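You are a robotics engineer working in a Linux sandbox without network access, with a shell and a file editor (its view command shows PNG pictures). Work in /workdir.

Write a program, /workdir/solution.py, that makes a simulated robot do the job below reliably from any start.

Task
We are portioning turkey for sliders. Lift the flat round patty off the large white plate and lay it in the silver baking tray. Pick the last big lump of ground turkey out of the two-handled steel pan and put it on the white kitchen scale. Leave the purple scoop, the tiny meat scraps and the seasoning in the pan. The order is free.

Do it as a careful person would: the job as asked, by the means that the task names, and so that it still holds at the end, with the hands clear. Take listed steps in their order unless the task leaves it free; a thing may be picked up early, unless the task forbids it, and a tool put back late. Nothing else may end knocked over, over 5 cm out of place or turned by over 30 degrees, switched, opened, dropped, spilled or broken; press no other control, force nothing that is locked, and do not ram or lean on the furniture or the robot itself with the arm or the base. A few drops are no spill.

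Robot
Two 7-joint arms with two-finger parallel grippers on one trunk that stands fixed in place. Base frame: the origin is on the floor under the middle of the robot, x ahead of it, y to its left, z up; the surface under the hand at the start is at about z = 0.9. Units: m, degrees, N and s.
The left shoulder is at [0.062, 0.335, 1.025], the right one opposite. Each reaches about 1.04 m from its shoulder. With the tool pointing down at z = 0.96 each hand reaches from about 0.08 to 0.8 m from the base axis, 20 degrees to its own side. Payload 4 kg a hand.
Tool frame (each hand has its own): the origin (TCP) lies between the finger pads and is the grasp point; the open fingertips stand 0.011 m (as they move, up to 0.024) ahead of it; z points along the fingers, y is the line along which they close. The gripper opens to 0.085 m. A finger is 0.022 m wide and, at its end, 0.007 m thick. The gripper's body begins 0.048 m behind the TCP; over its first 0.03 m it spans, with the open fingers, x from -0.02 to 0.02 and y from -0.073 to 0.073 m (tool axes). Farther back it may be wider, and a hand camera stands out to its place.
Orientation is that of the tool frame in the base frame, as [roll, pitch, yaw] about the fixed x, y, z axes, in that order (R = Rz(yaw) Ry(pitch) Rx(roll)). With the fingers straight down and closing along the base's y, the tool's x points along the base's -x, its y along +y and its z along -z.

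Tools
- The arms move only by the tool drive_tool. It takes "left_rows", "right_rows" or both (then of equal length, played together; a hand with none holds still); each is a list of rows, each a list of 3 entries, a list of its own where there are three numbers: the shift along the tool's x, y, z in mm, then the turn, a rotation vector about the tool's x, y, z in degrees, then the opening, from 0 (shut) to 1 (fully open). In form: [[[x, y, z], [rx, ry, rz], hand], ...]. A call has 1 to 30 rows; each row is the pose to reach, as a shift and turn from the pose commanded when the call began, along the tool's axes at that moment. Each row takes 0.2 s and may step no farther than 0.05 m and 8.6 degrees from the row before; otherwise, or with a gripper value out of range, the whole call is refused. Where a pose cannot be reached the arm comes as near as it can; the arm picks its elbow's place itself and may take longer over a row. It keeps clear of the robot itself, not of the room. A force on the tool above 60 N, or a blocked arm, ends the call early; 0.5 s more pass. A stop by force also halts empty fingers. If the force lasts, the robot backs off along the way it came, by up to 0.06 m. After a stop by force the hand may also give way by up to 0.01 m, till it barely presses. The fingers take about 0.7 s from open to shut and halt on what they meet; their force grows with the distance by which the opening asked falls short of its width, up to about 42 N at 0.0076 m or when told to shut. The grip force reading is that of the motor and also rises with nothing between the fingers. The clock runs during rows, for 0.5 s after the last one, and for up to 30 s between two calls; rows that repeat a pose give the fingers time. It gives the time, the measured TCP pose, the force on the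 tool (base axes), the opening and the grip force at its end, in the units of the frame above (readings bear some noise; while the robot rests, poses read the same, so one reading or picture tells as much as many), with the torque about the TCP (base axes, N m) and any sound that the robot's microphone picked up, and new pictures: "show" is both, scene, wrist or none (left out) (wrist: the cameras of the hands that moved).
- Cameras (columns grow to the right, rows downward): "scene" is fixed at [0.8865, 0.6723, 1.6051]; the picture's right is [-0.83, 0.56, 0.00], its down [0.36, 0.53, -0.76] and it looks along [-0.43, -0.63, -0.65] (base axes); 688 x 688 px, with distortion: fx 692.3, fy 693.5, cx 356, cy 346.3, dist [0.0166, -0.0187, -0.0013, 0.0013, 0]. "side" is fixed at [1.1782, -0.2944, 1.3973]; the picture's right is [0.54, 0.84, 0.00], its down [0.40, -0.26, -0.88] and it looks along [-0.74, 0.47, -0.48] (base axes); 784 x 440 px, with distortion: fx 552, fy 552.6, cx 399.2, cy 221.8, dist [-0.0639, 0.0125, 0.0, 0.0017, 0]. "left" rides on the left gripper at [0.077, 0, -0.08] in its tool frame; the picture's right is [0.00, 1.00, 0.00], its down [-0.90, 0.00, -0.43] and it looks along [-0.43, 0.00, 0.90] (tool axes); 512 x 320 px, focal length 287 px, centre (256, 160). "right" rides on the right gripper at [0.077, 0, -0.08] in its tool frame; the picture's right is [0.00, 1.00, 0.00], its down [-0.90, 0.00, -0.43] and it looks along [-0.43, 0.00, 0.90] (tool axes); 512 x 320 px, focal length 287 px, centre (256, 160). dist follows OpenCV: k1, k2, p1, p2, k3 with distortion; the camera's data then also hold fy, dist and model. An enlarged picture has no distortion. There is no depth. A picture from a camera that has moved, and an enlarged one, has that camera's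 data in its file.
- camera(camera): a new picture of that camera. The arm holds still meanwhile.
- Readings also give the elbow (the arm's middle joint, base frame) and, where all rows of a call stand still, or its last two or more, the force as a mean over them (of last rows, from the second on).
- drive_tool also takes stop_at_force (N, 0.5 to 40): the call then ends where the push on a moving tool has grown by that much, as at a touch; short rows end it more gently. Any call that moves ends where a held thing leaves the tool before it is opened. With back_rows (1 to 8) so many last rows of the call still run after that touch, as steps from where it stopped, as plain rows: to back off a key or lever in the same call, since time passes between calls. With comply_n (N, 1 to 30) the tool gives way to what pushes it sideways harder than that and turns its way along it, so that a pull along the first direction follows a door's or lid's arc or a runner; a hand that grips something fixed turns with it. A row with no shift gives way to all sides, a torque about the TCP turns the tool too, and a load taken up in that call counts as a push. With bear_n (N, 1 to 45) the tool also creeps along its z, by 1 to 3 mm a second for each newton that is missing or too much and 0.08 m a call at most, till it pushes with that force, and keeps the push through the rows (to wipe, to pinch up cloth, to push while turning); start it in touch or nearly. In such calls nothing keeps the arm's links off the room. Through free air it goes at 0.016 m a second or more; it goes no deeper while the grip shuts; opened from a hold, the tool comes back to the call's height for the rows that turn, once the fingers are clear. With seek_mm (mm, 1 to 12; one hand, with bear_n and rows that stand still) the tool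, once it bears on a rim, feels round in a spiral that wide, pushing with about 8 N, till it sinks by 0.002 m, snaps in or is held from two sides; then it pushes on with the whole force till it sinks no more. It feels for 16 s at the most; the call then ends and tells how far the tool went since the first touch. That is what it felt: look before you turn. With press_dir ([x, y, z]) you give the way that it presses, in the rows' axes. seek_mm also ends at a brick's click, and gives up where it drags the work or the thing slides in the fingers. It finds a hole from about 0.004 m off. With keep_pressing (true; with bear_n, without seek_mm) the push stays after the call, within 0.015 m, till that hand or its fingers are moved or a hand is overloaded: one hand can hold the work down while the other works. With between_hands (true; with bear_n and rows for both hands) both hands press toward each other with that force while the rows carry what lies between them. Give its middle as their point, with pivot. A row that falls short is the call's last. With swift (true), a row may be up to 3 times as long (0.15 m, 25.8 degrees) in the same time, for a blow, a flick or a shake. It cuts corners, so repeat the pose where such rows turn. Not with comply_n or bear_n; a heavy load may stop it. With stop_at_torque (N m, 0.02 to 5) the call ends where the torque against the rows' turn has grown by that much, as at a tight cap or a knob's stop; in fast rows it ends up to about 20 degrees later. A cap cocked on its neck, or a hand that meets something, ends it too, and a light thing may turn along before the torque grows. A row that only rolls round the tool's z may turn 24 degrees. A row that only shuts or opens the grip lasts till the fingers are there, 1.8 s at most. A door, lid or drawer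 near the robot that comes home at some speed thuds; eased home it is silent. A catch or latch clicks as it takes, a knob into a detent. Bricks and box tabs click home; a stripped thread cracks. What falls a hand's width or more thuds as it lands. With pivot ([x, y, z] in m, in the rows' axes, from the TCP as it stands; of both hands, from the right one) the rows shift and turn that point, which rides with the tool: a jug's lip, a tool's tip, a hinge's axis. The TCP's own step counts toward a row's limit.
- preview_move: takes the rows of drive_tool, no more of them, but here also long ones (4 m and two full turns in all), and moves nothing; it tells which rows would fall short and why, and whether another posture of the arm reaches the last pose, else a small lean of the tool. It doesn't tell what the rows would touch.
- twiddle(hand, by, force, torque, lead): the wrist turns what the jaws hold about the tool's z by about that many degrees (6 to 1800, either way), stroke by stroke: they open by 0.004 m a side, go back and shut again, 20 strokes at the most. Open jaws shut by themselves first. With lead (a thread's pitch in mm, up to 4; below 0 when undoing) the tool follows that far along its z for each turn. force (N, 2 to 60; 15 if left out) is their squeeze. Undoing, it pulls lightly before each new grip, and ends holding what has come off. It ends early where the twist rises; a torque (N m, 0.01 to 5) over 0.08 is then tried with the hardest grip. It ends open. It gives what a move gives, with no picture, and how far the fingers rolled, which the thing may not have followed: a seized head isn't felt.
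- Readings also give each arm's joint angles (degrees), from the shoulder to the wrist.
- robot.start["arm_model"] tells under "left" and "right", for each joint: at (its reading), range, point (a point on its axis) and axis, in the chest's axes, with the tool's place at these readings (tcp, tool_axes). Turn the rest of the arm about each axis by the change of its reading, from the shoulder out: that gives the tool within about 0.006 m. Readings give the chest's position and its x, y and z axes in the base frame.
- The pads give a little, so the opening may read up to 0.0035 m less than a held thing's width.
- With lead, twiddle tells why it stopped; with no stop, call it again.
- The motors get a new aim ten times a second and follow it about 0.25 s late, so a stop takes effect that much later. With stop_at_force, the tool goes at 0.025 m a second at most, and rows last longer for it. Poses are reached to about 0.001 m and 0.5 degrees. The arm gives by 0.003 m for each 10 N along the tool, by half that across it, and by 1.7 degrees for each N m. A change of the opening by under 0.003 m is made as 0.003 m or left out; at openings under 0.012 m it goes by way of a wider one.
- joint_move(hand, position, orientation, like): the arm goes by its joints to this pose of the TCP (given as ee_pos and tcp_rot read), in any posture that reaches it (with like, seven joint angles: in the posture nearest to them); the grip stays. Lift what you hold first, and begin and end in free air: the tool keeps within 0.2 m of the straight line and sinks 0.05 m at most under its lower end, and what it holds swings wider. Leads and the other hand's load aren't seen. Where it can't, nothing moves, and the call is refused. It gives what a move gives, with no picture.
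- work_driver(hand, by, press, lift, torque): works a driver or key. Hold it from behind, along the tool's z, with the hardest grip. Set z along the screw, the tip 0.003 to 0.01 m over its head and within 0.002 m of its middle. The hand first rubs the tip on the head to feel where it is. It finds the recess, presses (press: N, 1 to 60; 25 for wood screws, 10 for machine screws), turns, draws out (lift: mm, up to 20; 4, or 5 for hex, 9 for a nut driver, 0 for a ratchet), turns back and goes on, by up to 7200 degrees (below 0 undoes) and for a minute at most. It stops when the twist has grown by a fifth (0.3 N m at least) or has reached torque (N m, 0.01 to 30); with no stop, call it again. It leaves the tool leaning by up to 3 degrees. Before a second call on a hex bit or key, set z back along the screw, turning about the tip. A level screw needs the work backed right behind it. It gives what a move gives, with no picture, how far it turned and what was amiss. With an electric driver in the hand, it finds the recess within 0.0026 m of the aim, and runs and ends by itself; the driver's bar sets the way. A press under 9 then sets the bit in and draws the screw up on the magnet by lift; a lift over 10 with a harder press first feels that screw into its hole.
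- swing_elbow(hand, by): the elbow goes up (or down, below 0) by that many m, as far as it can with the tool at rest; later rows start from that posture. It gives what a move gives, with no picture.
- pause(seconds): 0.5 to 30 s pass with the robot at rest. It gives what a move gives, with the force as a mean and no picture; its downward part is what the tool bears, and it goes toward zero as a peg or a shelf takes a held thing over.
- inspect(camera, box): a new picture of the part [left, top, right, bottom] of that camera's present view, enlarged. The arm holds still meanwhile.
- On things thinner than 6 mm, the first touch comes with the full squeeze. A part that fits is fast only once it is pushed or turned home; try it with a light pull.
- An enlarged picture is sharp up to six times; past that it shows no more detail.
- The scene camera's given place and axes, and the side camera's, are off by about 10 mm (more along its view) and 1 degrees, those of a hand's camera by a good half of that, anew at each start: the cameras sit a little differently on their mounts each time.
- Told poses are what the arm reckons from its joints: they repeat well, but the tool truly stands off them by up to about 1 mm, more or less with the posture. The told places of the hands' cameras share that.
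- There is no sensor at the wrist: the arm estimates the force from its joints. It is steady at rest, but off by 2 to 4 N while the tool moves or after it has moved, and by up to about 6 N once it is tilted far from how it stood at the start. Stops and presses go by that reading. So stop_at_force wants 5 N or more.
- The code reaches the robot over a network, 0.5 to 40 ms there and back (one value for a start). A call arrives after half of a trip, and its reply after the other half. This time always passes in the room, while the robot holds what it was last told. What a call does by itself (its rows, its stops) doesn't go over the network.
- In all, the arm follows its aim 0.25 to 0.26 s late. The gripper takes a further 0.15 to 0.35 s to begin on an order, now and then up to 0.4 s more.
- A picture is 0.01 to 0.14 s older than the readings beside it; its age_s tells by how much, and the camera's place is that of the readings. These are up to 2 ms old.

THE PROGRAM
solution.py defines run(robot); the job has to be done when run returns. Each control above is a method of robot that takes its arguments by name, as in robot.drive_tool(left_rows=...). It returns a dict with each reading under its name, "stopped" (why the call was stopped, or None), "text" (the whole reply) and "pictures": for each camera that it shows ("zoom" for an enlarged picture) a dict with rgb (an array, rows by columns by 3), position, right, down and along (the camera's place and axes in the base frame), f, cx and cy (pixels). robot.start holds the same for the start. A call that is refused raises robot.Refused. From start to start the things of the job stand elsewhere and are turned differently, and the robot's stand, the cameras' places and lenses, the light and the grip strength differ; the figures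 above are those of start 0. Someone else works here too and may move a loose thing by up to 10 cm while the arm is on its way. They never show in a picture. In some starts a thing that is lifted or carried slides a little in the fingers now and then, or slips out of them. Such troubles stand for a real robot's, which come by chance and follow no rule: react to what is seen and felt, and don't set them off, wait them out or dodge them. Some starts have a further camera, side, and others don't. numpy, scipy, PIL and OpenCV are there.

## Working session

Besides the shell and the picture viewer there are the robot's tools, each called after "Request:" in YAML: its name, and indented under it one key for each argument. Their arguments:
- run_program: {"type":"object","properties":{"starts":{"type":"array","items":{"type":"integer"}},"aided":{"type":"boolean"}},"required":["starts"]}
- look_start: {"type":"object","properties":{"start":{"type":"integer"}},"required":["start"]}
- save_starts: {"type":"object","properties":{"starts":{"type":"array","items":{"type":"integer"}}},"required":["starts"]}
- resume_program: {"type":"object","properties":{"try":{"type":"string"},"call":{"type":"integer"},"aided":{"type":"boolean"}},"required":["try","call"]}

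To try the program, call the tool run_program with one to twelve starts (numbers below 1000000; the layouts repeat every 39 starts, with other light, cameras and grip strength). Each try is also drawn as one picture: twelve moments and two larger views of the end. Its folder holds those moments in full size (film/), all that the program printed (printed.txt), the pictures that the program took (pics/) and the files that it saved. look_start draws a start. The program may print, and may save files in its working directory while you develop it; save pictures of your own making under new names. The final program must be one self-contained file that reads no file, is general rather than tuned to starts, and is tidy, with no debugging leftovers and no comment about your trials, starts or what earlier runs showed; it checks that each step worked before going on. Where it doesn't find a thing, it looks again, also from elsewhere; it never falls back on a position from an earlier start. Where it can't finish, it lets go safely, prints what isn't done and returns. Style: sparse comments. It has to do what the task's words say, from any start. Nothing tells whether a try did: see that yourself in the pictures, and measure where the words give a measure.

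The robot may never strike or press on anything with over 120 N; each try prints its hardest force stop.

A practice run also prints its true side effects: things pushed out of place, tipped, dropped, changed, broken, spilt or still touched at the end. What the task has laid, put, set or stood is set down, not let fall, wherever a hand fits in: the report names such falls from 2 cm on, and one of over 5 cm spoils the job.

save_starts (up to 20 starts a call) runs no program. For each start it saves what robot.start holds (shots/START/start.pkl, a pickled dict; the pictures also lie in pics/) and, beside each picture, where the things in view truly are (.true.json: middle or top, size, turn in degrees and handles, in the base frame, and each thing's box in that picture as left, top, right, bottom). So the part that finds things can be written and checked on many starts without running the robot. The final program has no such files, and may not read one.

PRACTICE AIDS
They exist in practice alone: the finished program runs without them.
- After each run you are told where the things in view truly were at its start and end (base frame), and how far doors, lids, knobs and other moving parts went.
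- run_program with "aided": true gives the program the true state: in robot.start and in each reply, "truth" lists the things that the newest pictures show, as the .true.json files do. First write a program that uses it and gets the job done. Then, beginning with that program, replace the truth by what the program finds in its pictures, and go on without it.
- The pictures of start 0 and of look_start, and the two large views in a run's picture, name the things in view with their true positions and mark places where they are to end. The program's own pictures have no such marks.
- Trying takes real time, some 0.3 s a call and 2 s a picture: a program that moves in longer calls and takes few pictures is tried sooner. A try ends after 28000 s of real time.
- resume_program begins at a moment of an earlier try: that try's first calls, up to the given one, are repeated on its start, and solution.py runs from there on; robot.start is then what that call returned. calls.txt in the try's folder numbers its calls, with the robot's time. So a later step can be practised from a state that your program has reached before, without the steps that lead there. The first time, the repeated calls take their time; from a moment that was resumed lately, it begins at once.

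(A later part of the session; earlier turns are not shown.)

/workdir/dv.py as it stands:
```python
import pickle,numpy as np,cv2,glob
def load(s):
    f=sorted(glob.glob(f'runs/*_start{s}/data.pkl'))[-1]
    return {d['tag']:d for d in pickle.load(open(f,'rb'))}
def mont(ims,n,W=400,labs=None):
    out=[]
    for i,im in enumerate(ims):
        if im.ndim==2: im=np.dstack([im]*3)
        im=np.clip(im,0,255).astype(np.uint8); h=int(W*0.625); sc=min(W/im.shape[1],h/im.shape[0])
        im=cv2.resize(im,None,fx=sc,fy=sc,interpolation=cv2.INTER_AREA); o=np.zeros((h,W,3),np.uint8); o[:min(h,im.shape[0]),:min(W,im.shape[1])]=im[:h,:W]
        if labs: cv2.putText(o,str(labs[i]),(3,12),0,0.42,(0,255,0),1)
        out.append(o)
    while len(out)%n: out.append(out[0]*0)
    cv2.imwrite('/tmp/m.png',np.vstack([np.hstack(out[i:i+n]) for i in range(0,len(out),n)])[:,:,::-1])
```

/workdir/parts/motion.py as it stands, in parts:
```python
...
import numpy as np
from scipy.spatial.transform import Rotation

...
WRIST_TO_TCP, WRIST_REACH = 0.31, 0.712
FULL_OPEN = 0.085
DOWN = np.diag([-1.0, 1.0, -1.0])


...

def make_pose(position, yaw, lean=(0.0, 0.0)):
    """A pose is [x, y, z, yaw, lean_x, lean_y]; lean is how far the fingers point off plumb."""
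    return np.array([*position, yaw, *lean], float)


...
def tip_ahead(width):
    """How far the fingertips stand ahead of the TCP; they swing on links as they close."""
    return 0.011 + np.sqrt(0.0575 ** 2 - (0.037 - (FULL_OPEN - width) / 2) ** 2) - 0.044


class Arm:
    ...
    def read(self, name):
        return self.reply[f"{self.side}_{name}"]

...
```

Request:
run_program:
  starts: [46,54,74,81,87,95,104,111,125,138]
  aided: true

```text
start 46: the program ran to its end; ended at 92 s after 75 calls; force stops 0; side effects: none; picture: runs/010_start46/film.png
truly, at the start (base frame, m): turkey patty middle [0.745, -0.202, 0.915]; baking tray middle [0.425, 0.189, 0.909], turned -76.0 degrees; ground turkey lump middle [0.833, 0.097, 0.936]; kitchen scale pan top [0.43, -0.212, 0.918], turned 0.0 degrees; kitchen scale middle [0.43, -0.23, 0.909], turned 0.0 degrees; kitchen scale tare button middle [0.485, -0.316, 0.919], slid to -0.0 (shut 0.0, open 0.002); purple portion scoop middle [0.704, 0.027, 0.984], turned 45.0 degrees; ground turkey scrap middle [0.715, 0.156, 0.935]
truly, at the end (base frame, m): turkey patty middle [0.425, 0.146, 0.912]; baking tray middle [0.425, 0.189, 0.909], turned -76.0 degrees; ground turkey lump middle [0.434, -0.217, 0.935]; kitchen scale pan top [0.43, -0.212, 0.918], turned 0.0 degrees; ground turkey scrap middle [0.715, 0.156, 0.935]; purple portion scoop middle [0.704, 0.027, 0.984], turned 45.0 degrees; ground turkey scrap middle [0.744, 0.163, 0.923]; parsley leaf middle [0.782, 0.187, 0.92], turned -90.0 degrees; parsley leaf middle [0.772, 0.024, 0.92], turned -90.0 degrees; steel mixing pan middle [0.801, 0.1, 0.969], turned -90.0 degrees; kitchen scale middle [0.43, -0.23, 0.909], turned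 0.0 degrees; bamboo chopping board middle [0.806, 0.121, 0.908], turned -90.0 degrees; parsley leaf middle [0.859, 0.106, 0.92], turned -90.0 degrees
truly, parts that move: kitchen scale tare button slides from 0 (shut) to 2 (open) mm: -0 at the start, -0 to -0 on the way, -0 at the end
lump [(0.0141, 3.3), [8, -2, -21], [8, -1, -24], [5, -7, -26]] [ 0.004 -0.005  0.017]
patty [np.float64(0.9184), (0.0445, 2.2), None, 3.7, [-1, -1, -16], 0.7, np.float64(0.926)]

start 54: the program ran to its end; ended at 89 s after 75 calls; force stops 0; side effects: none; picture: runs/010_start54/film.png
truly, at the start (base frame, m): turkey patty middle [0.745, -0.202, 0.915]; baking tray middle [0.441, 0.148, 0.909], turned -93.0 degrees; ground turkey lump middle [0.833, 0.098, 0.936]; kitchen scale pan top [0.43, -0.212, 0.918], turned 0.0 degrees; kitchen scale middle [0.43, -0.23, 0.909], turned 0.0 degrees; purple portion scoop middle [0.704, 0.027, 0.984], turned 45.0 degrees; ground turkey scrap middle [0.715, 0.156, 0.935]; kitchen scale tare button middle [0.485, -0.316, 0.919], slid to -0.0 (shut 0.0, open 0.002); ground turkey scrap middle [0.744, 0.163, 0.923]; steel mixing pan middle [0.801, 0.1, 0.969], turned -90.0 degrees; parsley leaf middle [0.772, 0.024, 0.92], turned -90.0 degrees; bamboo chopping board middle [0.805, 0.121, 0.908], turned -90.0 degrees
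truly, at the end (base frame, m): turkey patty middle [0.442, 0.106, 0.912]; baking tray middle [0.441, 0.148, 0.909], turned -93.0 degrees; ground turkey lump middle [0.434, -0.218, 0.934]; kitchen scale pan top [0.43, -0.212, 0.918], turned 0.0 degrees; purple portion scoop middle [0.704, 0.027, 0.984], turned 45.0 degrees; ground turkey scrap middle [0.715, 0.156, 0.935]; ground turkey scrap middle [0.744, 0.163, 0.923]; kitchen scale middle [0.43, -0.23, 0.909], turned 0.0 degrees; parsley leaf middle [0.772, 0.024, 0.92], turned -90.0 degrees; steel mixing pan middle [0.801, 0.1, 0.969], turned -90.0 degrees; bamboo chopping board middle [0.805, 0.121, 0.908], turned -90.0 degrees; white patty plate middle [0.69, -0.234, 0.912], turned -90.0 degrees; kitchen scale tare button middle [0.485, -0.316, 0.919], slid to -0.0 (shut 0.0, open 0.002)
truly, parts that move: kitchen scale tare button slides from 0 (shut) to 2 (open) mm: -0 at the start, -0 to -0 on the way, -0 at the end
lump [(0.0148, 3.3), [9, -2, -22], [9, -1, -25], [6, -8, -25]] [ 0.004 -0.006  0.016]
patty [np.float64(0.9184), (0.0472, 2.2), None, 3.6, [0, 1, -19], 0.4, np.float64(0.9255)]

start 74: the program ran to its end; ended at 89 s after 75 calls; force stops 0; side effects: none; picture: runs/010_start74/film.png
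truly, at the start (base frame, m): turkey patty middle [0.745, -0.202, 0.915]; baking tray middle [0.424, 0.131, 0.909], turned -96.0 degrees; ground turkey lump middle [0.833, 0.097, 0.936]; kitchen scale pan top [0.43, -0.212, 0.918], turned 0.0 degrees; kitchen scale middle [0.43, -0.23, 0.909], turned 0.0 degrees; kitchen scale tare button middle [0.485, -0.316, 0.919], slid to -0.0 (shut 0.0, open 0.002); purple portion scoop middle [0.704, 0.027, 0.984], turned 45.0 degrees; ground turkey scrap middle [0.715, 0.156, 0.935]; white patty plate middle [0.69, -0.234, 0.912], turned -90.0 degrees
truly, at the end (base frame, m): turkey patty middle [0.423, 0.089, 0.912]; baking tray middle [0.424, 0.131, 0.909], turned -96.0 degrees; ground turkey lump middle [0.435, -0.217, 0.935]; kitchen scale pan top [0.43, -0.212, 0.918], turned 0.0 degrees; purple portion scoop middle [0.704, 0.027, 0.984], turned 45.0 degrees; ground turkey scrap middle [0.715, 0.156, 0.935]; kitchen scale middle [0.43, -0.23, 0.909], turned 0.0 degrees; ground turkey scrap middle [0.744, 0.163, 0.923]; parsley leaf middle [0.772, 0.024, 0.92], turned -90.0 degrees; steel mixing pan middle [0.801, 0.1, 0.969], turned -90.0 degrees; parsley leaf middle [0.782, 0.187, 0.92], turned -90.0 degrees; bamboo chopping board middle [0.806, 0.121, 0.908], turned -90.0 degrees; kitchen scale tare button middle [0.485, -0.316, 0.919], slid to -0.0 (shut 0.0, open 0.002); white patty plate middle [0.69, -0.234, 0.912], turned -90.0 degrees; parsley leaf middle [0.859, 0.106, 0.92], turned -90.0 degrees
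truly, parts that move: kitchen scale tare button slides from 0 (shut) to 2 (open) mm: -0 at the start, -0 to -0 on the way, -0 at the end
lump [(0.014, 2.6), [9, -1, -22], [9, -1, -25], [6, -7, -26]] [ 0.005 -0.005  0.017]
patty [np.float64(0.919), (0.0452, 2.3), None, 3.6, [-1, 0, -17], 0.3, np.float64(0.9268)]

start 81: the program ran to its end; ended at 88 s after 73 calls; force stops 0; side effects: none; picture: runs/010_start81/film.png
truly, at the start (base frame, m): turkey patty middle [0.695, -0.102, 0.915]; baking tray middle [0.4, 0.348, 0.909], turned 95.0 degrees; ground turkey lump middle [0.783, 0.197, 0.936]; kitchen scale pan top [0.38, -0.112, 0.918], turned 0.0 degrees; kitchen scale middle [0.38, -0.13, 0.909], turned 0.0 degrees; kitchen scale tare button middle [0.435, -0.216, 0.919], slid to -0.0 (shut 0.0, open 0.002); white patty plate middle [0.64, -0.134, 0.912], turned -90.0 degrees; purple portion scoop middle [0.654, 0.127, 0.984], turned 45.0 degrees; ground turkey scrap middle [0.665, 0.256, 0.935]
truly, at the end (base frame, m): turkey patty middle [0.403, 0.312, 0.912]; baking tray middle [0.4, 0.348, 0.909], turned 95.0 degrees; ground turkey lump middle [0.381, -0.113, 0.935]; kitchen scale pan top [0.38, -0.112, 0.918], turned 0.0 degrees; ground turkey scrap middle [0.665, 0.256, 0.935]; ground turkey scrap middle [0.694, 0.263, 0.923]; purple portion scoop middle [0.654, 0.127, 0.984], turned 45.0 degrees; parsley leaf middle [0.732, 0.287, 0.92], turned -90.0 degrees; steel mixing pan middle [0.751, 0.2, 0.969], turned -90.0 degrees; bamboo chopping board middle [0.756, 0.221, 0.908], turned -90.0 degrees
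truly, parts that move: kitchen scale tare button slides from 0 (shut) to 2 (open) mm: -0 at the start, -0 to -0 on the way, -0 at the end
lump [(0.0192, 2.7), [2, 1, -17], [4, -1, -17], [2, -2, -19]] [ 0.001 -0.001  0.017]
patty [np.float64(0.9179), (0.0468, 2.3), None, 4.1, [2, 4, -17], 0.1, np.float64(0.9295)]

start 87: the program ran to its end; ended at 88 s after 73 calls; force stops 0; side effects: none; picture: runs/010_start87/film.png
truly, at the start (base frame, m): turkey patty middle [0.645, -0.152, 0.915]; baking tray middle [0.327, 0.197, 0.909], turned 86.0 degrees; ground turkey lump middle [0.733, 0.147, 0.936]; kitchen scale pan top [0.33, -0.162, 0.918], turned 0.0 degrees; kitchen scale tare button middle [0.385, -0.266, 0.919], slid to -0.0 (shut 0.0, open 0.002); kitchen scale middle [0.33, -0.18, 0.909], turned 0.0 degrees; white patty plate middle [0.59, -0.184, 0.912], turned -90.0 degrees; purple portion scoop middle [0.604, 0.077, 0.984], turned 45.0 degrees; ground turkey scrap middle [0.615, 0.206, 0.935]; ground turkey scrap middle [0.644, 0.213, 0.923]; steel mixing pan middle [0.701, 0.15, 0.969], turned -90.0 degrees; parsley leaf middle [0.672, 0.074, 0.92], turned -90.0 degrees; parsley leaf middle [0.682, 0.237, 0.92], turned -90.0 degrees; patty press middle [0.735, -0.405, 0.937], turned -90.0 degrees
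truly, at the end (base frame, m): turkey patty middle [0.328, 0.157, 0.913]; baking tray middle [0.327, 0.197, 0.909], turned 86.0 degrees; ground turkey lump middle [0.331, -0.162, 0.935]; kitchen scale pan top [0.33, -0.162, 0.918], turned 0.0 degrees; purple portion scoop middle [0.604, 0.077, 0.984], turned 45.0 degrees; ground turkey scrap middle [0.615, 0.206, 0.935]; ground turkey scrap middle [0.644, 0.213, 0.923]; kitchen scale middle [0.33, -0.18, 0.909], turned 0.0 degrees; parsley leaf middle [0.672, 0.074, 0.92], turned -90.0 degrees; parsley leaf middle [0.682, 0.237, 0.92], turned -90.0 degrees; steel mixing pan middle [0.701, 0.15, 0.969], turned -90.0 degrees; bamboo chopping board middle [0.706, 0.171, 0.908], turned -90.0 degrees; slider bun middle [0.63, 0.675, 0.922]; kitchen scale tare button middle [0.385, -0.266, 0.919], slid to -0.0 (shut 0.0, open 0.002); parsley leaf middle [0.759, 0.156, 0.92], turned -90.0 degrees; white patty plate middle [0.59, -0.184, 0.912], turned -90.0 degrees
truly, parts that move: kitchen scale tare button slides from 0 (shut) to 2 (open) mm: -0 at the start, -0 to -0 on the way, -0 at the end
lump [(0.0191, 3.4), [0, 1, -14], [3, 0, -14], [1, 0, -14]] [0.001 0.    0.017]
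patty [np.float64(0.9177), (0.0432, 2.2), None, 2.8, [0, 0, -15], 0.4, np.float64(0.9259)]

start 95: the program ran to its end; ended at 90 s after 74 calls; force stops 0; side effects: none; picture: runs/010_start95/film.png
truly, at the start (base frame, m): turkey patty middle [0.645, -0.202, 0.915]; baking tray middle [0.312, 0.169, 0.909], turned 99.0 degrees; ground turkey lump middle [0.733, 0.097, 0.936]; kitchen scale pan top [0.33, -0.212, 0.918], turned 0.0 degrees; ground turkey scrap middle [0.615, 0.156, 0.935]; purple portion scoop middle [0.604, 0.027, 0.984], turned 45.0 degrees; ground turkey scrap middle [0.644, 0.163, 0.923]; kitchen scale middle [0.33, -0.23, 0.909], turned 0.0 degrees; parsley leaf middle [0.682, 0.187, 0.92], turned -90.0 degrees; steel mixing pan middle [0.701, 0.1, 0.969], turned -90.0 degrees; kitchen scale tare button middle [0.385, -0.316, 0.919], slid to -0.0 (shut 0.0, open 0.002); bamboo chopping board middle [0.706, 0.121, 0.908], turned -90.0 degrees; white patty plate middle [0.59, -0.234, 0.912], turned -90.0 degrees; parsley leaf middle [0.759, 0.106, 0.92], turned -90.0 degrees
truly, at the end (base frame, m): turkey patty middle [0.314, 0.127, 0.912]; baking tray middle [0.312, 0.169, 0.909], turned 99.0 degrees; ground turkey lump middle [0.329, -0.212, 0.935]; kitchen scale pan top [0.33, -0.212, 0.918], turned 0.0 degrees; purple portion scoop middle [0.604, 0.027, 0.984], turned 45.0 degrees; ground turkey scrap middle [0.615, 0.156, 0.935]; ground turkey scrap middle [0.644, 0.163, 0.923]; kitchen scale middle [0.33, -0.23, 0.909], turned 0.0 degrees; parsley leaf middle [0.682, 0.187, 0.92], turned -90.0 degrees; steel mixing pan middle [0.701, 0.1, 0.969], turned -90.0 degrees; bamboo chopping board middle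 [0.706, 0.121, 0.908], turned -90.0 degrees; slider bun middle [0.63, 0.625, 0.922]; slider bun middle [0.63, 0.704, 0.922]; side plate middle [0.63, 0.665, 0.91], turned -90.0 degrees
truly, parts that move: kitchen scale tare button slides from 0 (shut) to 2 (open) mm: -0 at the start, -0 to -0 on the way, -0 at the end
lump [(0.018, 3.3), [1, 0, -15], [3, -2, -15], [1, -1, -16]] [-0.001  0.     0.017]
patty [np.float64(0.9174), (0.0472, 2.2), None, 3.7, [0, 0, -17], 0.1, np.float64(0.9265)]

start 104: the program ran to its end; ended at 93 s after 75 calls; force stops 0; side effects: none; picture: runs/010_start104/film.png
truly, at the start (base frame, m): turkey patty middle [0.745, -0.152, 0.915]; baking tray middle [0.436, 0.318, 0.909], turned 90.0 degrees; ground turkey lump middle [0.833, 0.148, 0.936]; kitchen scale pan top [0.43, -0.162, 0.918], turned 0.0 degrees; kitchen scale middle [0.43, -0.18, 0.909], turned 0.0 degrees; kitchen scale tare button middle [0.485, -0.266, 0.919], slid to -0.0 (shut 0.0, open 0.002); white patty plate middle [0.69, -0.183, 0.912], turned -90.0 degrees; purple portion scoop middle [0.704, 0.077, 0.984], turned 45.0 degrees; ground turkey scrap middle [0.715, 0.206, 0.935]; ground turkey scrap middle [0.744, 0.213, 0.923]; onion bit middle [0.754, 0.1, 0.921], turned -90.0 degrees; parsley leaf middle [0.752, 0.079, 0.92], turned -90.0 degrees; parsley leaf middle [0.782, 0.238, 0.92], turned -90.0 degrees; parsley leaf middle [0.761, 0.082, 0.92], turned -90.0 degrees; steel mixing pan middle [0.801, 0.15, 0.969], turned -90.0 degrees; parsley leaf middle [0.772, 0.074, 0.92], turned -90.0 degrees
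truly, at the end (base frame, m): turkey patty middle [0.435, 0.28, 0.913]; baking tray middle [0.436, 0.318, 0.909], turned 90.0 degrees; ground turkey lump middle [0.434, -0.169, 0.936]; kitchen scale pan top [0.43, -0.162, 0.918], turned 0.0 degrees; ground turkey scrap middle [0.715, 0.206, 0.935]; ground turkey scrap middle [0.744, 0.213, 0.923]; purple portion scoop middle [0.704, 0.077, 0.984], turned 45.0 degrees; parsley leaf middle [0.782, 0.238, 0.92], turned -90.0 degrees; onion bit middle [0.754, 0.1, 0.921], turned -90.0 degrees; parsley leaf middle [0.752, 0.079, 0.92], turned -90.0 degrees; steel mixing pan middle [0.801, 0.15, 0.969], turned -90.0 degrees; parsley leaf middle [0.761, 0.082, 0.92], turned -90.0 degrees; bamboo chopping board middle [0.805, 0.171, 0.908], turned -90.0 degrees; parsley leaf middle [0.772, 0.074, 0.92], turned -90.0 degrees; parsley leaf middle [0.858, 0.216, 0.92], turned -90.0 degrees
truly, parts that move: kitchen scale tare button slides from 0 (shut) to 2 (open) mm: -0 at the start, -0 to -0 on the way, -0 at the end
lump [(0.0133, 3.6), [7, -1, -21], [8, -1, -21], [5, -8, -22]] [ 0.004 -0.007  0.018]
patty [np.float64(0.9186), (0.0446, 1.9), None, 3.4, [1, 2, -17], 0.7, np.float64(0.9289)]

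start 111: the program ran to its end; ended at 87 s after 74 calls; force stops 0; side effects: none; picture: runs/010_start111/film.png
truly, at the start (base frame, m): turkey patty middle [0.695, -0.102, 0.915]; baking tray middle [0.365, 0.259, 0.909], turned 97.0 degrees; ground turkey lump middle [0.783, 0.197, 0.936]; kitchen scale pan top [0.38, -0.112, 0.918], turned 0.0 degrees; kitchen scale middle [0.38, -0.13, 0.909], turned 0.0 degrees; kitchen scale tare button middle [0.435, -0.216, 0.919], slid to -0.0 (shut 0.0, open 0.002); purple portion scoop middle [0.654, 0.127, 0.984], turned 45.0 degrees; white patty plate middle [0.64, -0.134, 0.912], turned -90.0 degrees; ground turkey scrap middle [0.665, 0.256, 0.935]
truly, at the end (base frame, m): turkey patty middle [0.365, 0.219, 0.912]; baking tray middle [0.365, 0.259, 0.909], turned 97.0 degrees; ground turkey lump middle [0.382, -0.113, 0.935]; kitchen scale pan top [0.38, -0.112, 0.918], turned 0.0 degrees; purple portion scoop middle [0.654, 0.127, 0.984], turned 45.0 degrees; ground turkey scrap middle [0.665, 0.256, 0.935]; ground turkey scrap middle [0.694, 0.263, 0.923]; kitchen scale middle [0.38, -0.13, 0.909], turned 0.0 degrees; parsley leaf middle [0.722, 0.124, 0.92], turned -90.0 degrees; parsley leaf middle [0.732, 0.287, 0.92], turned -90.0 degrees; steel mixing pan middle [0.751, 0.2, 0.969], turned -90.0 degrees; bamboo chopping board middle [0.756, 0.221, 0.908], turned -90.0 degrees
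truly, parts that move: kitchen scale tare button slides from 0 (shut) to 2 (open) mm: -0 at the start, -0 to -0 on the way, -0 at the end
lump [(0.0171, 3.2), [3, 0, -18], [5, 0, -18], [2, -3, -19]] [ 0.002 -0.001  0.017]
patty [np.float64(0.9171), (0.0448, 2.2), None, 3.1, [0, 0, -15], 0.5, np.float64(0.9255)]

start 125: the program ran to its end; ended at 91 s after 74 calls; force stops 0; side effects: none; picture: runs/010_start125/film.png
truly, at the start (base frame, m): turkey patty middle [0.695, -0.102, 0.915]; baking tray middle [0.38, 0.247, 0.909], turned -102.0 degrees; ground turkey lump middle [0.783, 0.198, 0.936]; kitchen scale pan top [0.38, -0.112, 0.918], turned 0.0 degrees; kitchen scale middle [0.38, -0.13, 0.909], turned 0.0 degrees; kitchen scale tare button middle [0.435, -0.216, 0.919], slid to -0.0 (shut 0.0, open 0.002); purple portion scoop middle [0.654, 0.127, 0.984], turned 45.0 degrees; white patty plate middle [0.64, -0.133, 0.912], turned -90.0 degrees; ground turkey scrap middle [0.665, 0.256, 0.935]; ground turkey scrap middle [0.694, 0.263, 0.923]
truly, at the end (base frame, m): turkey patty middle [0.38, 0.206, 0.912]; baking tray middle [0.38, 0.247, 0.909], turned -102.0 degrees; ground turkey lump middle [0.381, -0.112, 0.935]; kitchen scale pan top [0.38, -0.112, 0.918], turned 0.0 degrees; purple portion scoop middle [0.654, 0.127, 0.984], turned 45.0 degrees; ground turkey scrap middle [0.665, 0.256, 0.935]; ground turkey scrap middle [0.694, 0.263, 0.923]; kitchen scale middle [0.38, -0.13, 0.909], turned 0.0 degrees; parsley leaf middle [0.722, 0.124, 0.92], turned -90.0 degrees; parsley leaf middle [0.732, 0.288, 0.92], turned -90.0 degrees; steel mixing pan middle [0.751, 0.2, 0.969], turned -90.0 degrees; bamboo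 chopping board middle [0.755, 0.221, 0.908], turned -90.0 degrees; kitchen scale tare button middle [0.435, -0.216, 0.919], slid to -0.0 (shut 0.0, open 0.002); parsley leaf middle [0.809, 0.206, 0.92], turned -90.0 degrees; white patty plate middle [0.64, -0.134, 0.912], turned -90.0 degrees
truly, parts that move: kitchen scale tare button slides from 0 (shut) to 2 (open) mm: -0 at the start, -0 to -0 on the way, -0 at the end
lump [(0.018, 3.3), [2, 1, -16], [4, 0, -17], [2, -2, -18]] [0.001 0.    0.017]
patty [np.float64(0.9176), (0.0468, 1.8), None, 3.7, [0, 0, -18], 0.7, np.float64(0.9251)]

start 138: the program ran to its end; ended at 88 s after 75 calls; force stops 0; side effects: none; picture: runs/010_start138/film.png
truly, at the start (base frame, m): turkey patty middle [0.745, -0.152, 0.915]; baking tray middle [0.461, 0.167, 0.909], turned -91.0 degrees; ground turkey lump middle [0.833, 0.148, 0.936]; kitchen scale pan top [0.43, -0.162, 0.918], turned 0.0 degrees; kitchen scale middle [0.43, -0.18, 0.909], turned 0.0 degrees; kitchen scale tare button middle [0.485, -0.266, 0.919], slid to -0.0 (shut 0.0, open 0.002); white patty plate middle [0.69, -0.183, 0.912], turned -90.0 degrees; purple portion scoop middle [0.704, 0.077, 0.984], turned 45.0 degrees; ground turkey scrap middle [0.715, 0.206, 0.935]
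truly, at the end (base frame, m): turkey patty middle [0.459, 0.127, 0.912]; baking tray middle [0.461, 0.167, 0.909], turned -91.0 degrees; ground turkey lump middle [0.434, -0.167, 0.935]; kitchen scale pan top [0.43, -0.162, 0.918], turned 0.0 degrees; purple portion scoop middle [0.704, 0.077, 0.984], turned 45.0 degrees; ground turkey scrap middle [0.715, 0.206, 0.935]; ground turkey scrap middle [0.744, 0.213, 0.923]; kitchen scale middle [0.43, -0.18, 0.909], turned 0.0 degrees; parsley leaf middle [0.772, 0.074, 0.92], turned -90.0 degrees; steel mixing pan middle [0.801, 0.15, 0.969], turned -90.0 degrees; parsley leaf middle [0.782, 0.238, 0.92], turned -90.0 degrees; bamboo chopping board middle [0.805, 0.171, 0.908], turned -90.0 degrees; white patty plate middle [0.69, -0.183, 0.912], turned -90.0 degrees; kitchen scale tare button middle [0.485, -0.266, 0.919], slid to -0.0 (shut 0.0, open 0.002)
truly, parts that move: kitchen scale tare button slides from 0 (shut) to 2 (open) mm: -0 at the start, -0 to -0 on the way, -0 at the end
lump [(0.0145, 3.7), [8, -2, -21], [8, -2, -24], [4, -8, -25]] [ 0.004 -0.005  0.017]
patty [np.float64(0.918), (0.0451, 2.4), None, 2.8, [-2, 0, -16], 1.0, np.float64(0.9251)]
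```

```bash
cd /workdir; cat > parts/view.py <<'E'


class View:
    """One picture with its camera. A hand camera's mounting error is taken out by its arm's `mount`."""

    def __init__(self, picture, arm=None):
        self.rgb = np.asarray(picture["rgb"])
        self.arm, self.told = arm, np.asarray(picture["position"], float)
        self.tool = arm.frame() if arm else None
        self.R = np.array([picture["right"], picture["down"], picture["along"]], float)
        self.focal = np.array([picture["f"], picture.get("fy", picture["f"])], float)
        self.centre = np.array([picture["cx"], picture["cy"]], float) - 0.5
        self.size = self.rgb.shape[1::-1]
        self.K = np.array([[self.focal[0], 0, self.centre[0]], [0, self.focal[1], self.centre[1]], [0, 0, 1]])
        if picture.get("dist") is not None:
            self.rgb = cv2.undistort(self.rgb, self.K, np.asarray(picture["dist"], float))
        self.log = np.log(self.rgb.astype(np.float32).mean(axis=2) + 8)

    @property
    def position(self):
        return self.told + self.tool[1] @ self.arm.mount if self.arm else self.told

    def project(self, points, position=None):
        local = (points - (self.position if position is None else position)) @ self.R.T
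        return local[..., :2] / np.maximum(local[..., 2:], 1e-3) * self.focal + self.centre

    def plane(self, z):
        """Homography from (x, y) on the level z to pixels."""
        return self.K @ np.c_[self.R[:, :2], self.R @ ([0, 0, z] - self.position)]

    def lift(self, pixels, z):
        rays = np.c_[(pixels - self.centre) / self.focal, np.ones(len(pixels))] @ self.R
        return self.position + rays * ((z - self.position[2]) / np.minimum(rays[:, 2], -1e-3))[:, None]


def blur(image, sigma):
    return cv2.GaussianBlur(image, (0, 0), sigma)


def sample(image, pixels):
    flat = pixels.reshape(-1, 2)
    return ndimage.map_coordinates(image, flat.T[::-1], order=1).reshape(pixels.shape[:-1])


def edge_field(log_image, softness):
    """Directions towards the brighter side, of length near 1 on any clear edge."""
    dy, dx = np.gradient(blur(log_image, 1.0))
    norm = np.hypot(dx, dy) + softness
    return dx / norm, dy / norm


def mount_error(views):
    """The camera's offset in the tool frame that lays the open fingers' outline on their picture."""
    fields = np.mean([edge_field(v.log, 0.08) for v in views], axis=0)
    view, (origin, R) = views[-1], views[-1].tool
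    y, z = FULL_OPEN / 2, tip_ahead(FULL_OPEN)
    edges = [((0.011, y + 0.007, z - 0.02), (0.011, y + 0.007, z - 0.003)),
             ((0.0105, y + 0.0065, z - 0.0005), (0.0105, y + 0.0005, z - 0.0005)),
             ((0.009, y, z), (-0.008, y, z)),
             ((-0.011, y, z - 0.004), (-0.011, y, z - 0.025))]
    points, normals = [], []
    for side in (1, -1):
        for a, b in edges:
            line = origin + np.linspace(a, b, 8) * [1, side, 1] @ R.T
            du, dv = np.diff(view.project(line[[0, -1]], view.told), axis=0)[0]
            points += list(line)
            normals += [side * np.array([-dv, du]) / np.hypot(du, dv)] * 8
    points, normals, best = np.array(points), np.array(normals), np.zeros(3)
    for span, count in ((0.021, 33), (0.0015, 13)):
        ticks = np.linspace(-span, span, count)
        offsets = best + np.stack(np.meshgrid(ticks, ticks, ticks), -1).reshape(-1, 3)
        pixels = view.project(points, (view.told + offsets @ R.T)[:, None])
        scores = sum(sample(fields[k], pixels) @ normals[:, k] for k in (0, 1)) / len(points)
        best = offsets[np.argmax(scores)]
    return best, scores.max()
E
sed -i 's/^from scipy.spatial.transform/from scipy import ndimage\nfrom scipy.spatial.transform/' parts/motion.py
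cat >> dv.py <<'E'
import os
for part in ('motion','view','find'):
    if os.path.exists(f'parts/{part}.py'): exec(open(f'parts/{part}.py').read())
class FA:
    def __init__(s): s.mount=np.zeros(3); s.f=None
    def frame(s): return s.f
STARTS=[1,7,19,28,46,54,74,81,87,95,104,111,125,138]
def views(s,cal=True):
    D=load(s); A={'left':FA(),'right':FA()}; V={}
    for t,d in D.items():
        a=A[d['side']]; a.f=d['frame']; V[t]=View(d['pic'],a); V[t].d=d
    if cal:
        f=f'/tmp/cal{s}.pkl'
        if not os.path.exists(f):
            pickle.dump([mount_error([V[t] for t in ts]) for ts in (['survey_l','survey_pan','lump_far-1','lump_far1','lump_near-1','lump_near1'],['survey_r','patty_far-1','patty_far1','patty_near-1','patty_near1'])],open(f,'wb'))
        c=pickle.load(open(f,'rb')); A['left'].mount=c[0][0]; A['right'].mount=c[1][0]; V['cal']=c
    return V
E
rm -f /tmp/cal*.pkl; python - <<'E'
from dv import *
import time
ims=[];M=[]
for s in STARTS:
    t=time.time();V=views(s); c=V['cal']; M+=[c[0][0],c[1][0]]
    print(s,[(np.round(a*1000,1).tolist(),round(float(b),2)) for a,b in c],round(time.time()-t,1))
    if s in(7,19,54,95):
      for tag in('lump_near1','patty_near1'):
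        v=V[tag]; o,R=v.tool; im=cv2.resize(v.rgb,None,fx=4,fy=4,interpolation=cv2.INTER_CUBIC)
        P=np.array([(0.011,.0495,-.01),(0.011,.0495,.011),(.011,.0425,.011),(-.011,.0425,.011),(-.011,.0425,-.015)])
        uv=(v.project(o+P@R.T)+0.5)*4; cv2.polylines(im,[uv.astype(np.int32)],False,(0,255,0),1)
        u,w=uv[2].astype(int); ims.append(np.pad(im,((0,300),(0,0),(0,0)))[w-40:w+260,u-160:u+320])
print(np.mean(M,0),np.std(M,0))
mont(ims,4)
E
```

```text
1 [([-2.1, 3.1, 1.6], 0.46), ([-1.3, -0.2, 14.2], 0.25)] 1.0
7 [([11.6, -6.1, -1.4], 0.44), ([10.0, 3.7, -7.9], 0.29)] 1.0
19 [([0.0, -0.2, 3.9], 0.46), ([8.7, -2.6, 0.0], 0.29)] 1.0
28 [([8.4, -0.8, -16.5], 0.41), ([0.8, -7.9, 10.8], 0.26)] 1.2
46 [([1.8, -0.5, 6.9], 0.38), ([2.9, -9.2, -12.3], 0.27)] 1.1
54 [([4.4, -5.0, -8.6], 0.38), ([11.6, 3.1, -8.9], 0.27)] 1.0
74 [([10.8, -1.3, 2.6], 0.33), ([8.7, -0.2, -20.2], 0.28)] 1.1
81 [([0.5, -0.5, -1.8], 0.46), ([7.1, -3.7, 0.0], 0.29)] 1.0
87 [([2.4, -6.1, -2.4], 0.42), ([6.3, -2.6, -11.3], 0.29)] 1.0
95 [([-0.5, 4.2, 3.4], 0.38), ([-2.9, -7.9, 3.4], 0.27)] 0.9
104 [([7.1, -9.2, -19.1], 0.44), ([4.8, -5.3, 2.6], 0.25)] 1.0
111 [([-3.9, 0.2, 6.0], 0.4), ([0.2, -5.0, 13.9], 0.26)] 1.0
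125 [([7.4, -5.0, -10.8], 0.4), ([3.9, 1.1, 8.4], 0.27)] 1.0
138 [([6.1, -1.3, -9.8], 0.45), ([7.9, -3.7, -8.4], 0.26)] 1.0
[ 0.00437054 -0.00245982 -0.00221205] [0.00450449 0.00376605 0.00929844]
```

View /tmp/m.png

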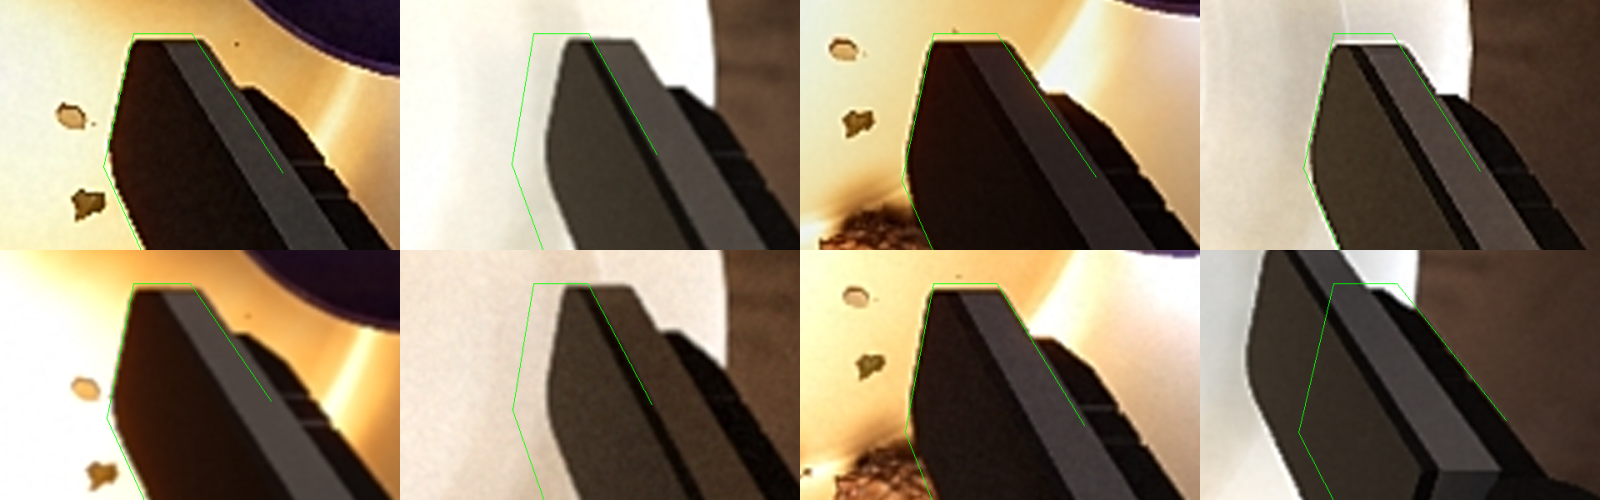

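```bash
cd /workdir; python - <<'E'
from dv import *
ims=[]
for s in (7,95):
    V=views(s)
    for ts in (['survey_l','survey_pan','lump_far-1','lump_far1','lump_near-1','lump_near1'],['survey_r','patty_far-1','patty_far1','patty_near-1','patty_near1']):
        f=np.mean([edge_field(V[t].log,0.08) for t in ts],0)
        im=np.dstack([128+127*f[0],128+127*f[1],128+0*f[0]]).astype(np.uint8)
        im=cv2.resize(im,None,fx=2,fy=2)
        v=V[ts[-1]]; o,R=v.tool
        for sd in(1,-1):
            P=np.array([(0.011,.0495,-.01),(0.011,.0495,.011),(.011,.0425,.011),(-.011,.0425,.011),(-.011,.0425,-.015)])*[1,sd,1]
            uv=(v.project(o+P@R.T)+0.5)*2; cv2.polylines(im,[uv.astype(np.int32)],False,(255,255,255),1)
        ims.append(im[360:,130:900])
        print([V[t].d['width'] for t in ts],[np.round(V[t].tool[1].T@(V[t].told-V[t].tool[0])*1000,1).tolist() for t in ts])
cv2.imwrite('/tmp/m.png',np.vstack([np.hstack(ims[:2]),np.hstack(ims[2:])])[:,:,::-1])
E
```

```text
[0.0852, 0.0852, 0.0852, 0.0852, 0.0852, 0.0852] [[76.7, 0.1, -79.5], [76.9, 0.1, -79.1], [76.7, 0.5, -79.3], [76.9, 0.7, -79.1], [76.7, -0.2, -79.0], [76.6, -0.3, -79.1]]
[0.0852, 0.0852, 0.0852, 0.0852, 0.0852] [[78.2, 0.3, -79.9], [78.2, -0.3, -80.0], [78.2, -0.1, -79.8], [75.9, -0.7, -80.2], [76.1, -0.6, -80.0]]
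[0.0852, 0.0852, 0.0852, 0.0852, 0.0852, 0.0852] [[77.2, -0.1, -78.7], [77.7, -0.1, -78.6], [77.6, -0.2, -79.2], [77.7, 0.2, -79.0], [76.6, 0.9, -79.2], [76.6, 0.5, -79.0]]
[0.0852, 0.0852, 0.0852, 0.0852, 0.0852] [[75.9, -1.2, -80.3], [75.7, -0.8, -80.1], [75.7, -0.8, -80.1], [77.4, 1.3, -79.9], [77.6, 1.4, -80.1]]
```

View /tmp/m.png

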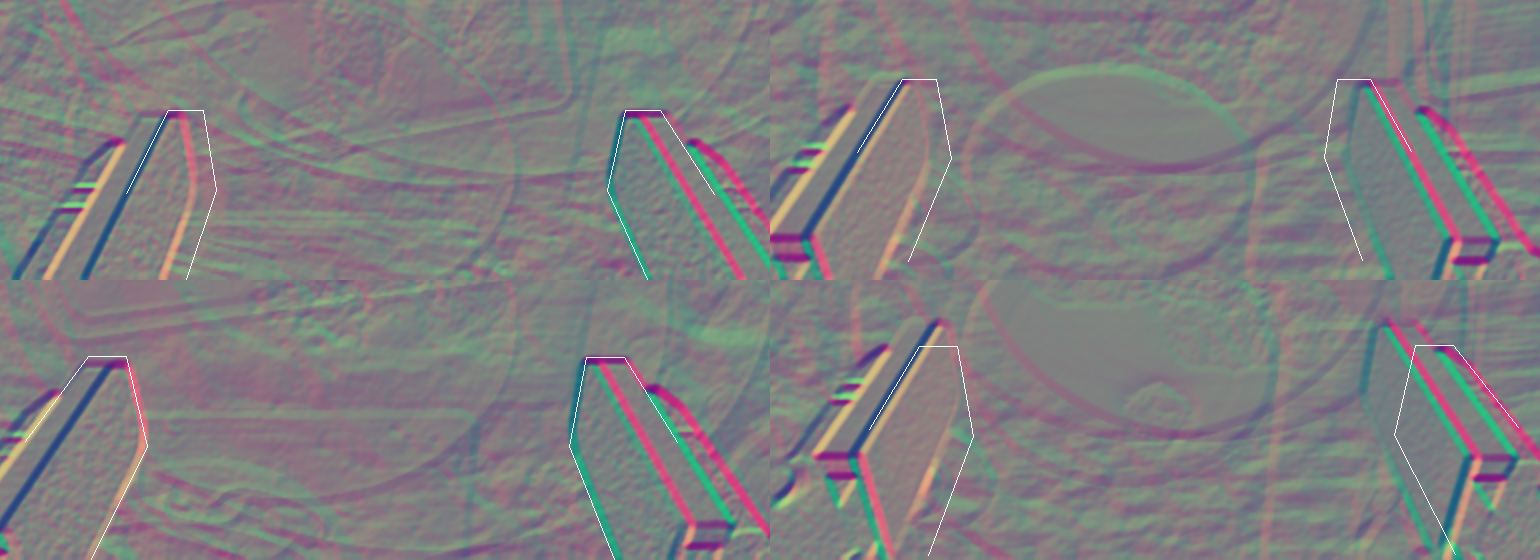

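```bash
cd /workdir; python - <<'E'
s=open('parts/view.py').read()
s=s[:s.index('def mount_error')]
s=s.replace('''        self.arm, self.told = arm, np.asarray(picture["position"], float)
        self.tool = arm.frame() if arm else None
''','''        self.arm, self.told = arm, np.asarray(picture["position"], float)
        self.tool = arm.frame() if arm else None
''').replace("self.told + self.tool[1] @ self.arm.mount if","self.tool[0] + self.tool[1] @ self.arm.mount if")
s=s.replace("A hand camera's mounting error is taken out by its arm's `mount`.","A hand camera's place follows its arm's measured `mount`.")
s+='''def fit_mount(views):
    """The camera's place in the tool frame that lays the open fingers' outline on their picture."""
    brightest = np.max([v.rgb.mean(axis=2) for v in views], axis=0).astype(np.float32)
    dy, dx = np.gradient(blur(brightest, 1.2))
    view, (origin, R) = views[-1], views[-1].tool
    y, z = FULL_OPEN / 2, tip_ahead(FULL_OPEN)
    edges = [((0.0108, y + 0.0065, z - 0.0005), (0.0108, y + 0.0005, z - 0.0005)),
             ((0.009, y, z - 0.0005), (-0.007, y, z - 0.0005)),
             ((-0.0108, y, z - 0.004), (-0.0108, y, z - 0.02))]
    points, normals = [], []
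    for side in (1, -1):
        for a, b in edges:
            line = origin + np.linspace(a, b, 8) * [1, side, 1] @ R.T
            du, dv = np.diff(view.project(line[[0, -1]]), axis=0)[0]
            points += list(line)
            normals += [side * np.array([-dv, du]) / np.hypot(du, dv)] * 8
    points, normals, best = np.array(points), np.array(normals), CAMERA_MOUNT
    for span, count in ((0.022, 41), (0.0012, 13)):
        ticks = np.linspace(-span, span, count)
        mounts = best + np.stack(np.meshgrid(ticks, ticks, ticks), -1).reshape(-1, 3)
        pixels = view.project(points, (origin + mounts @ R.T)[:, None])
        contrast = sample(dx, pixels) * normals[:, 0] + sample(dy, pixels) * normals[:, 1]
        by_edge = contrast.reshape(len(mounts), 2 * len(edges), -1).mean(axis=2)
        choice = np.argmax(by_edge.mean(axis=1))
        best = mounts[choice]
    return best, by_edge[choice].min()
'''
open('parts/view.py','w').write(s)
s=open('parts/motion.py').read()
s=s.replace("FULL_OPEN = 0.085\n","FULL_OPEN = 0.085\nCAMERA_MOUNT = np.array([0.077, 0.0, -0.08])\n")
open('parts/motion.py','w').write(s)
s=open('dv.py').read().replace('mount_error','fit_mount').replace('s.mount=np.zeros(3)','s.mount=CAMERA_MOUNT')
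open('dv.py','w').write(s)
E
rm -f /tmp/cal*.pkl; python - <<'E'
from dv import *
import time
ims=[];M=[]
for s in STARTS:
    t=time.time();V=views(s); c=V['cal']; M+=[c[0][0]-CAMERA_MOUNT,c[1][0]-CAMERA_MOUNT]
    print(s,[(np.round((a-CAMERA_MOUNT)*1000,1).tolist(),round(float(b),0)) for a,b in c],round(time.time()-t,1))
    if s in(7,74,104,95):
      for tag in('lump_near1','patty_near1'):
        v=V[tag]; o,R=v.tool; im=cv2.resize(v.rgb,None,fx=4,fy=4,interpolation=cv2.INTER_CUBIC); cr=[]
        for sd in(-1,1):
            P=np.array([(0.011,.0495,-.01),(0.011,.0495,.011),(.011,.0425,.011),(-.011,.0425,.011),(-.011,.0425,-.015)])*[1,sd,1]
            uv=(v.project(o+P@R.T)+0.5)*4; cv2.polylines(im,[uv.astype(np.int32)],False,(0,255,0),1)
            u,w=uv[2].astype(int); cr.append(np.pad(im,((0,300),(0,0),(0,0)))[w-40:w+260,u-120+sd*40:u+120+sd*40])
        ims.append(np.hstack(cr))
print(np.mean(M,0),np.std(M,0))
mont(ims,4,320)
E
```

```text
1 [([-5.5, 5.1, 7.0], 11.0), ([-3.3, 4.0, 5.5], 23.0)] 1.8
7 [([7.4, -3.8, 3.8], 3.0), ([2.1, 2.5, 1.0], 5.0)] 1.8
19 [([-2.2, 1.5, 8.6], 4.0), ([5.3, -1.8, 4.6], 6.0)] 1.6
28 [([2.6, 2.2, -7.9], 1.0), ([0.1, -2.4, 2.4], 3.0)] 1.6
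46 [([-0.7, 2.2, 12.1], 1.0), ([0.2, -7.3, -7.0], 20.0)] 1.6
54 [([0.5, -2.0, -2.9], 23.0), ([5.3, 3.5, 0.4], 7.0)] 1.6
74 [([3.4, -1.7, 3.4], 8.0), ([1.0, -0.5, -10.9], 15.0)] 1.7
81 [([-3.1, 0.7, 3.5], 3.0), ([1.9, -1.8, 4.2], 6.0)] 1.6
87 [([-1.4, -3.8, 3.2], 2.0), ([-0.7, -3.1, -3.0], 17.0)] 1.6
95 [([-0.3, 5.0, 3.8], 8.0), ([-2.5, -2.4, -5.4], 14.0)] 1.7
104 [([2.0, -6.8, -11.0], 25.0), ([0.7, -4.2, 6.3], 10.0)] 1.6
111 [([-7.9, 2.4, 9.9], -1.0), ([1.5, -0.7, 6.6], 2.0)] 1.7
125 [([3.5, -2.4, -4.6], 18.0), ([2.0, 2.4, 11.4], 5.0)] 1.6
138 [([1.8, 0.2, -4.0], 9.0), ([-0.4, -4.0, -0.2], 23.0)] 1.7
[ 0.000475   -0.00060714  0.00145714] [0.0031956  0.00328535 0.00625365]
```

View /tmp/m.png

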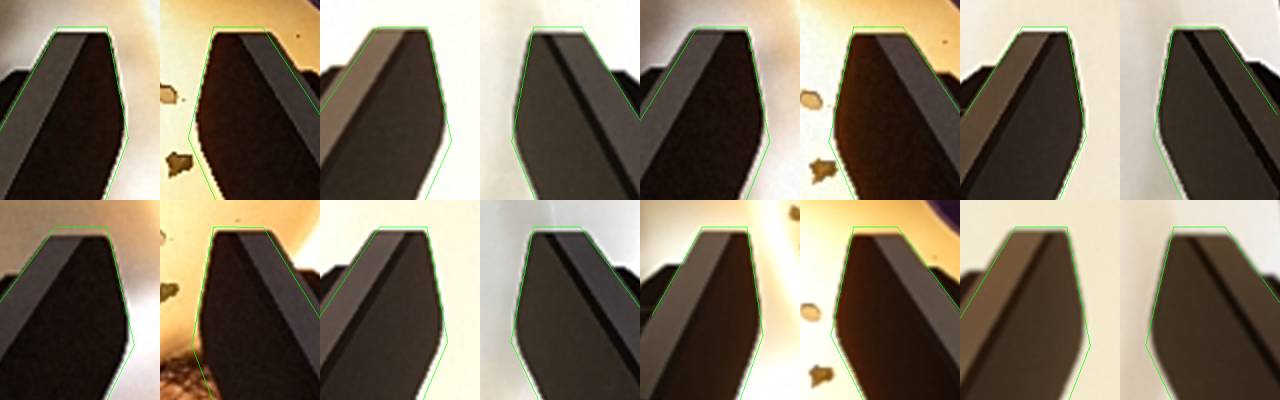

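```bash
cd /workdir; ls . parts; cat parts/view.py | sed -n 1,95p; python - <<'E'
from dv import *
# where do the real silhouette edges lie in the tool frame, given the fits?
import itertools
data=[]
for s in STARTS:
    V=views(s)
    for ts in (['survey_l','survey_pan','lump_far-1','lump_far1','lump_near-1','lump_near1'],['survey_r','patty_far-1','patty_far1','patty_near-1','patty_near1']):
        b=np.max([V[t].rgb.mean(2) for t in ts],0).astype(np.float32); dy,dx=np.gradient(blur(b,1.2)); data.append((V[ts[-1]],np.hypot(dx,dy)))
for z in (0.007,0.002,-0.004,-0.009):
    xs=np.arange(-0.013,-0.006,0.0002); r=[]
    for v,g in data:
        o,R=v.tool
        for sd in (1,-1): r.append(xs[np.argmax(sample(g,v.project(o+np.c_[xs,xs*0+sd*0.0425,xs*0+z]@R.T)))])
    print(z,np.percentile(r,[20,50,80]).round(4))
E
```

```text
.:
dv.py
fing.py
lib0.py
mont.py
parts
pics
runs
sheet.py
shots
solution.py
start0
tab.py

parts:
aided.py
motion.py
view.py


class View:
    """One picture with its camera. A hand camera's place follows its arm's measured `mount`."""

    def __init__(self, picture, arm=None):
        self.rgb = np.asarray(picture["rgb"])
        self.arm, self.told = arm, np.asarray(picture["position"], float)
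        self.tool = arm.frame() if arm else None
        self.R = np.array([picture["right"], picture["down"], picture["along"]], float)
        self.focal = np.array([picture["f"], picture.get("fy", picture["f"])], float)
        self.centre = np.array([picture["cx"], picture["cy"]], float) - 0.5
        self.size = self.rgb.shape[1::-1]
        self.K = np.array([[self.focal[0], 0, self.centre[0]], [0, self.focal[1], self.centre[1]], [0, 0, 1]])
        if picture.get("dist") is not None:
            self.rgb = cv2.undistort(self.rgb, self.K, np.asarray(picture["dist"], float))
        self.log = np.log(self.rgb.astype(np.float32).mean(axis=2) + 8)

    @property
    def position(self):
        return self.tool[0] + self.tool[1] @ self.arm.mount if self.arm else self.told

    def project(self, points, position=None):
        local = (points - (self.position if position is None else position)) @ self.R.T
        return local[..., :2] / np.maximum(local[..., 2:], 1e-3) * self.focal + self.centre

    def plane(self, z):
        """Homography from (x, y) on the level z to pixels."""
        return self.K @ np.c_[self.R[:, :2], self.R @ ([0, 0, z] - self.position)]

    def lift(self, pixels, z):
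        rays = np.c_[(pixels - self.centre) / self.focal, np.ones(len(pixels))] @ self.R
        return self.position + rays * ((z - self.position[2]) / np.minimum(rays[:, 2], -1e-3))[:, None]


def blur(image, sigma):
    return cv2.GaussianBlur(image, (0, 0), sigma)


def sample(image, pixels):
    flat = pixels.reshape(-1, 2)
    return ndimage.map_coordinates(image, flat.T[::-1], order=1).reshape(pixels.shape[:-1])


def edge_field(log_image, softness):
    """Directions towards the brighter side, of length near 1 on any clear edge."""
    dy, dx = np.gradient(blur(log_image, 1.0))
    norm = np.hypot(dx, dy) + softness
    return dx / norm, dy / norm


def fit_mount(views):
    """The camera's place in the tool frame that lays the open fingers' outline on their picture."""
    brightest = np.max([v.rgb.mean(axis=2) for v in views], axis=0).astype(np.float32)
    dy, dx = np.gradient(blur(brightest, 1.2))
    view, (origin, R) = views[-1], views[-1].tool
    y, z = FULL_OPEN / 2, tip_ahead(FULL_OPEN)
    edges = [((0.0108, y + 0.0065, z - 0.0005), (0.0108, y + 0.0005, z - 0.0005)),
             ((0.009, y, z - 0.0005), (-0.007, y, z - 0.0005)),
             ((-0.0108, y, z - 0.004), (-0.0108, y, z - 0.02))]
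    points, normals = [], []
    for side in (1, -1):
        for a, b in edges:
            line = origin + np.linspace(a, b, 8) * [1, side, 1] @ R.T
            du, dv = np.diff(view.project(line[[0, -1]]), axis=0)[0]
            points += list(line)
            normals += [side * np.array([-dv, du]) / np.hypot(du, dv)] * 8
    points, normals, best = np.array(points), np.array(normals), CAMERA_MOUNT
    for span, count in ((0.022, 41), (0.0012, 13)):
        ticks = np.linspace(-span, span, count)
        mounts = best + np.stack(np.meshgrid(ticks, ticks, ticks), -1).reshape(-1, 3)
        pixels = view.project(points, (origin + mounts @ R.T)[:, None])
        contrast = sample(dx, pixels) * normals[:, 0] + sample(dy, pixels) * normals[:, 1]
        by_edge = contrast.reshape(len(mounts), 2 * len(edges), -1).mean(axis=2)
        choice = np.argmax(by_edge.mean(axis=1))
        best = mounts[choice]
    return best, by_edge[choice].min()
0.007 [-0.0098 -0.0092 -0.0082]
0.002 [-0.0098 -0.0092 -0.0084]
-0.004 [-0.01   -0.0094 -0.0084]
-0.009 [-0.0102 -0.0094 -0.0082]
```

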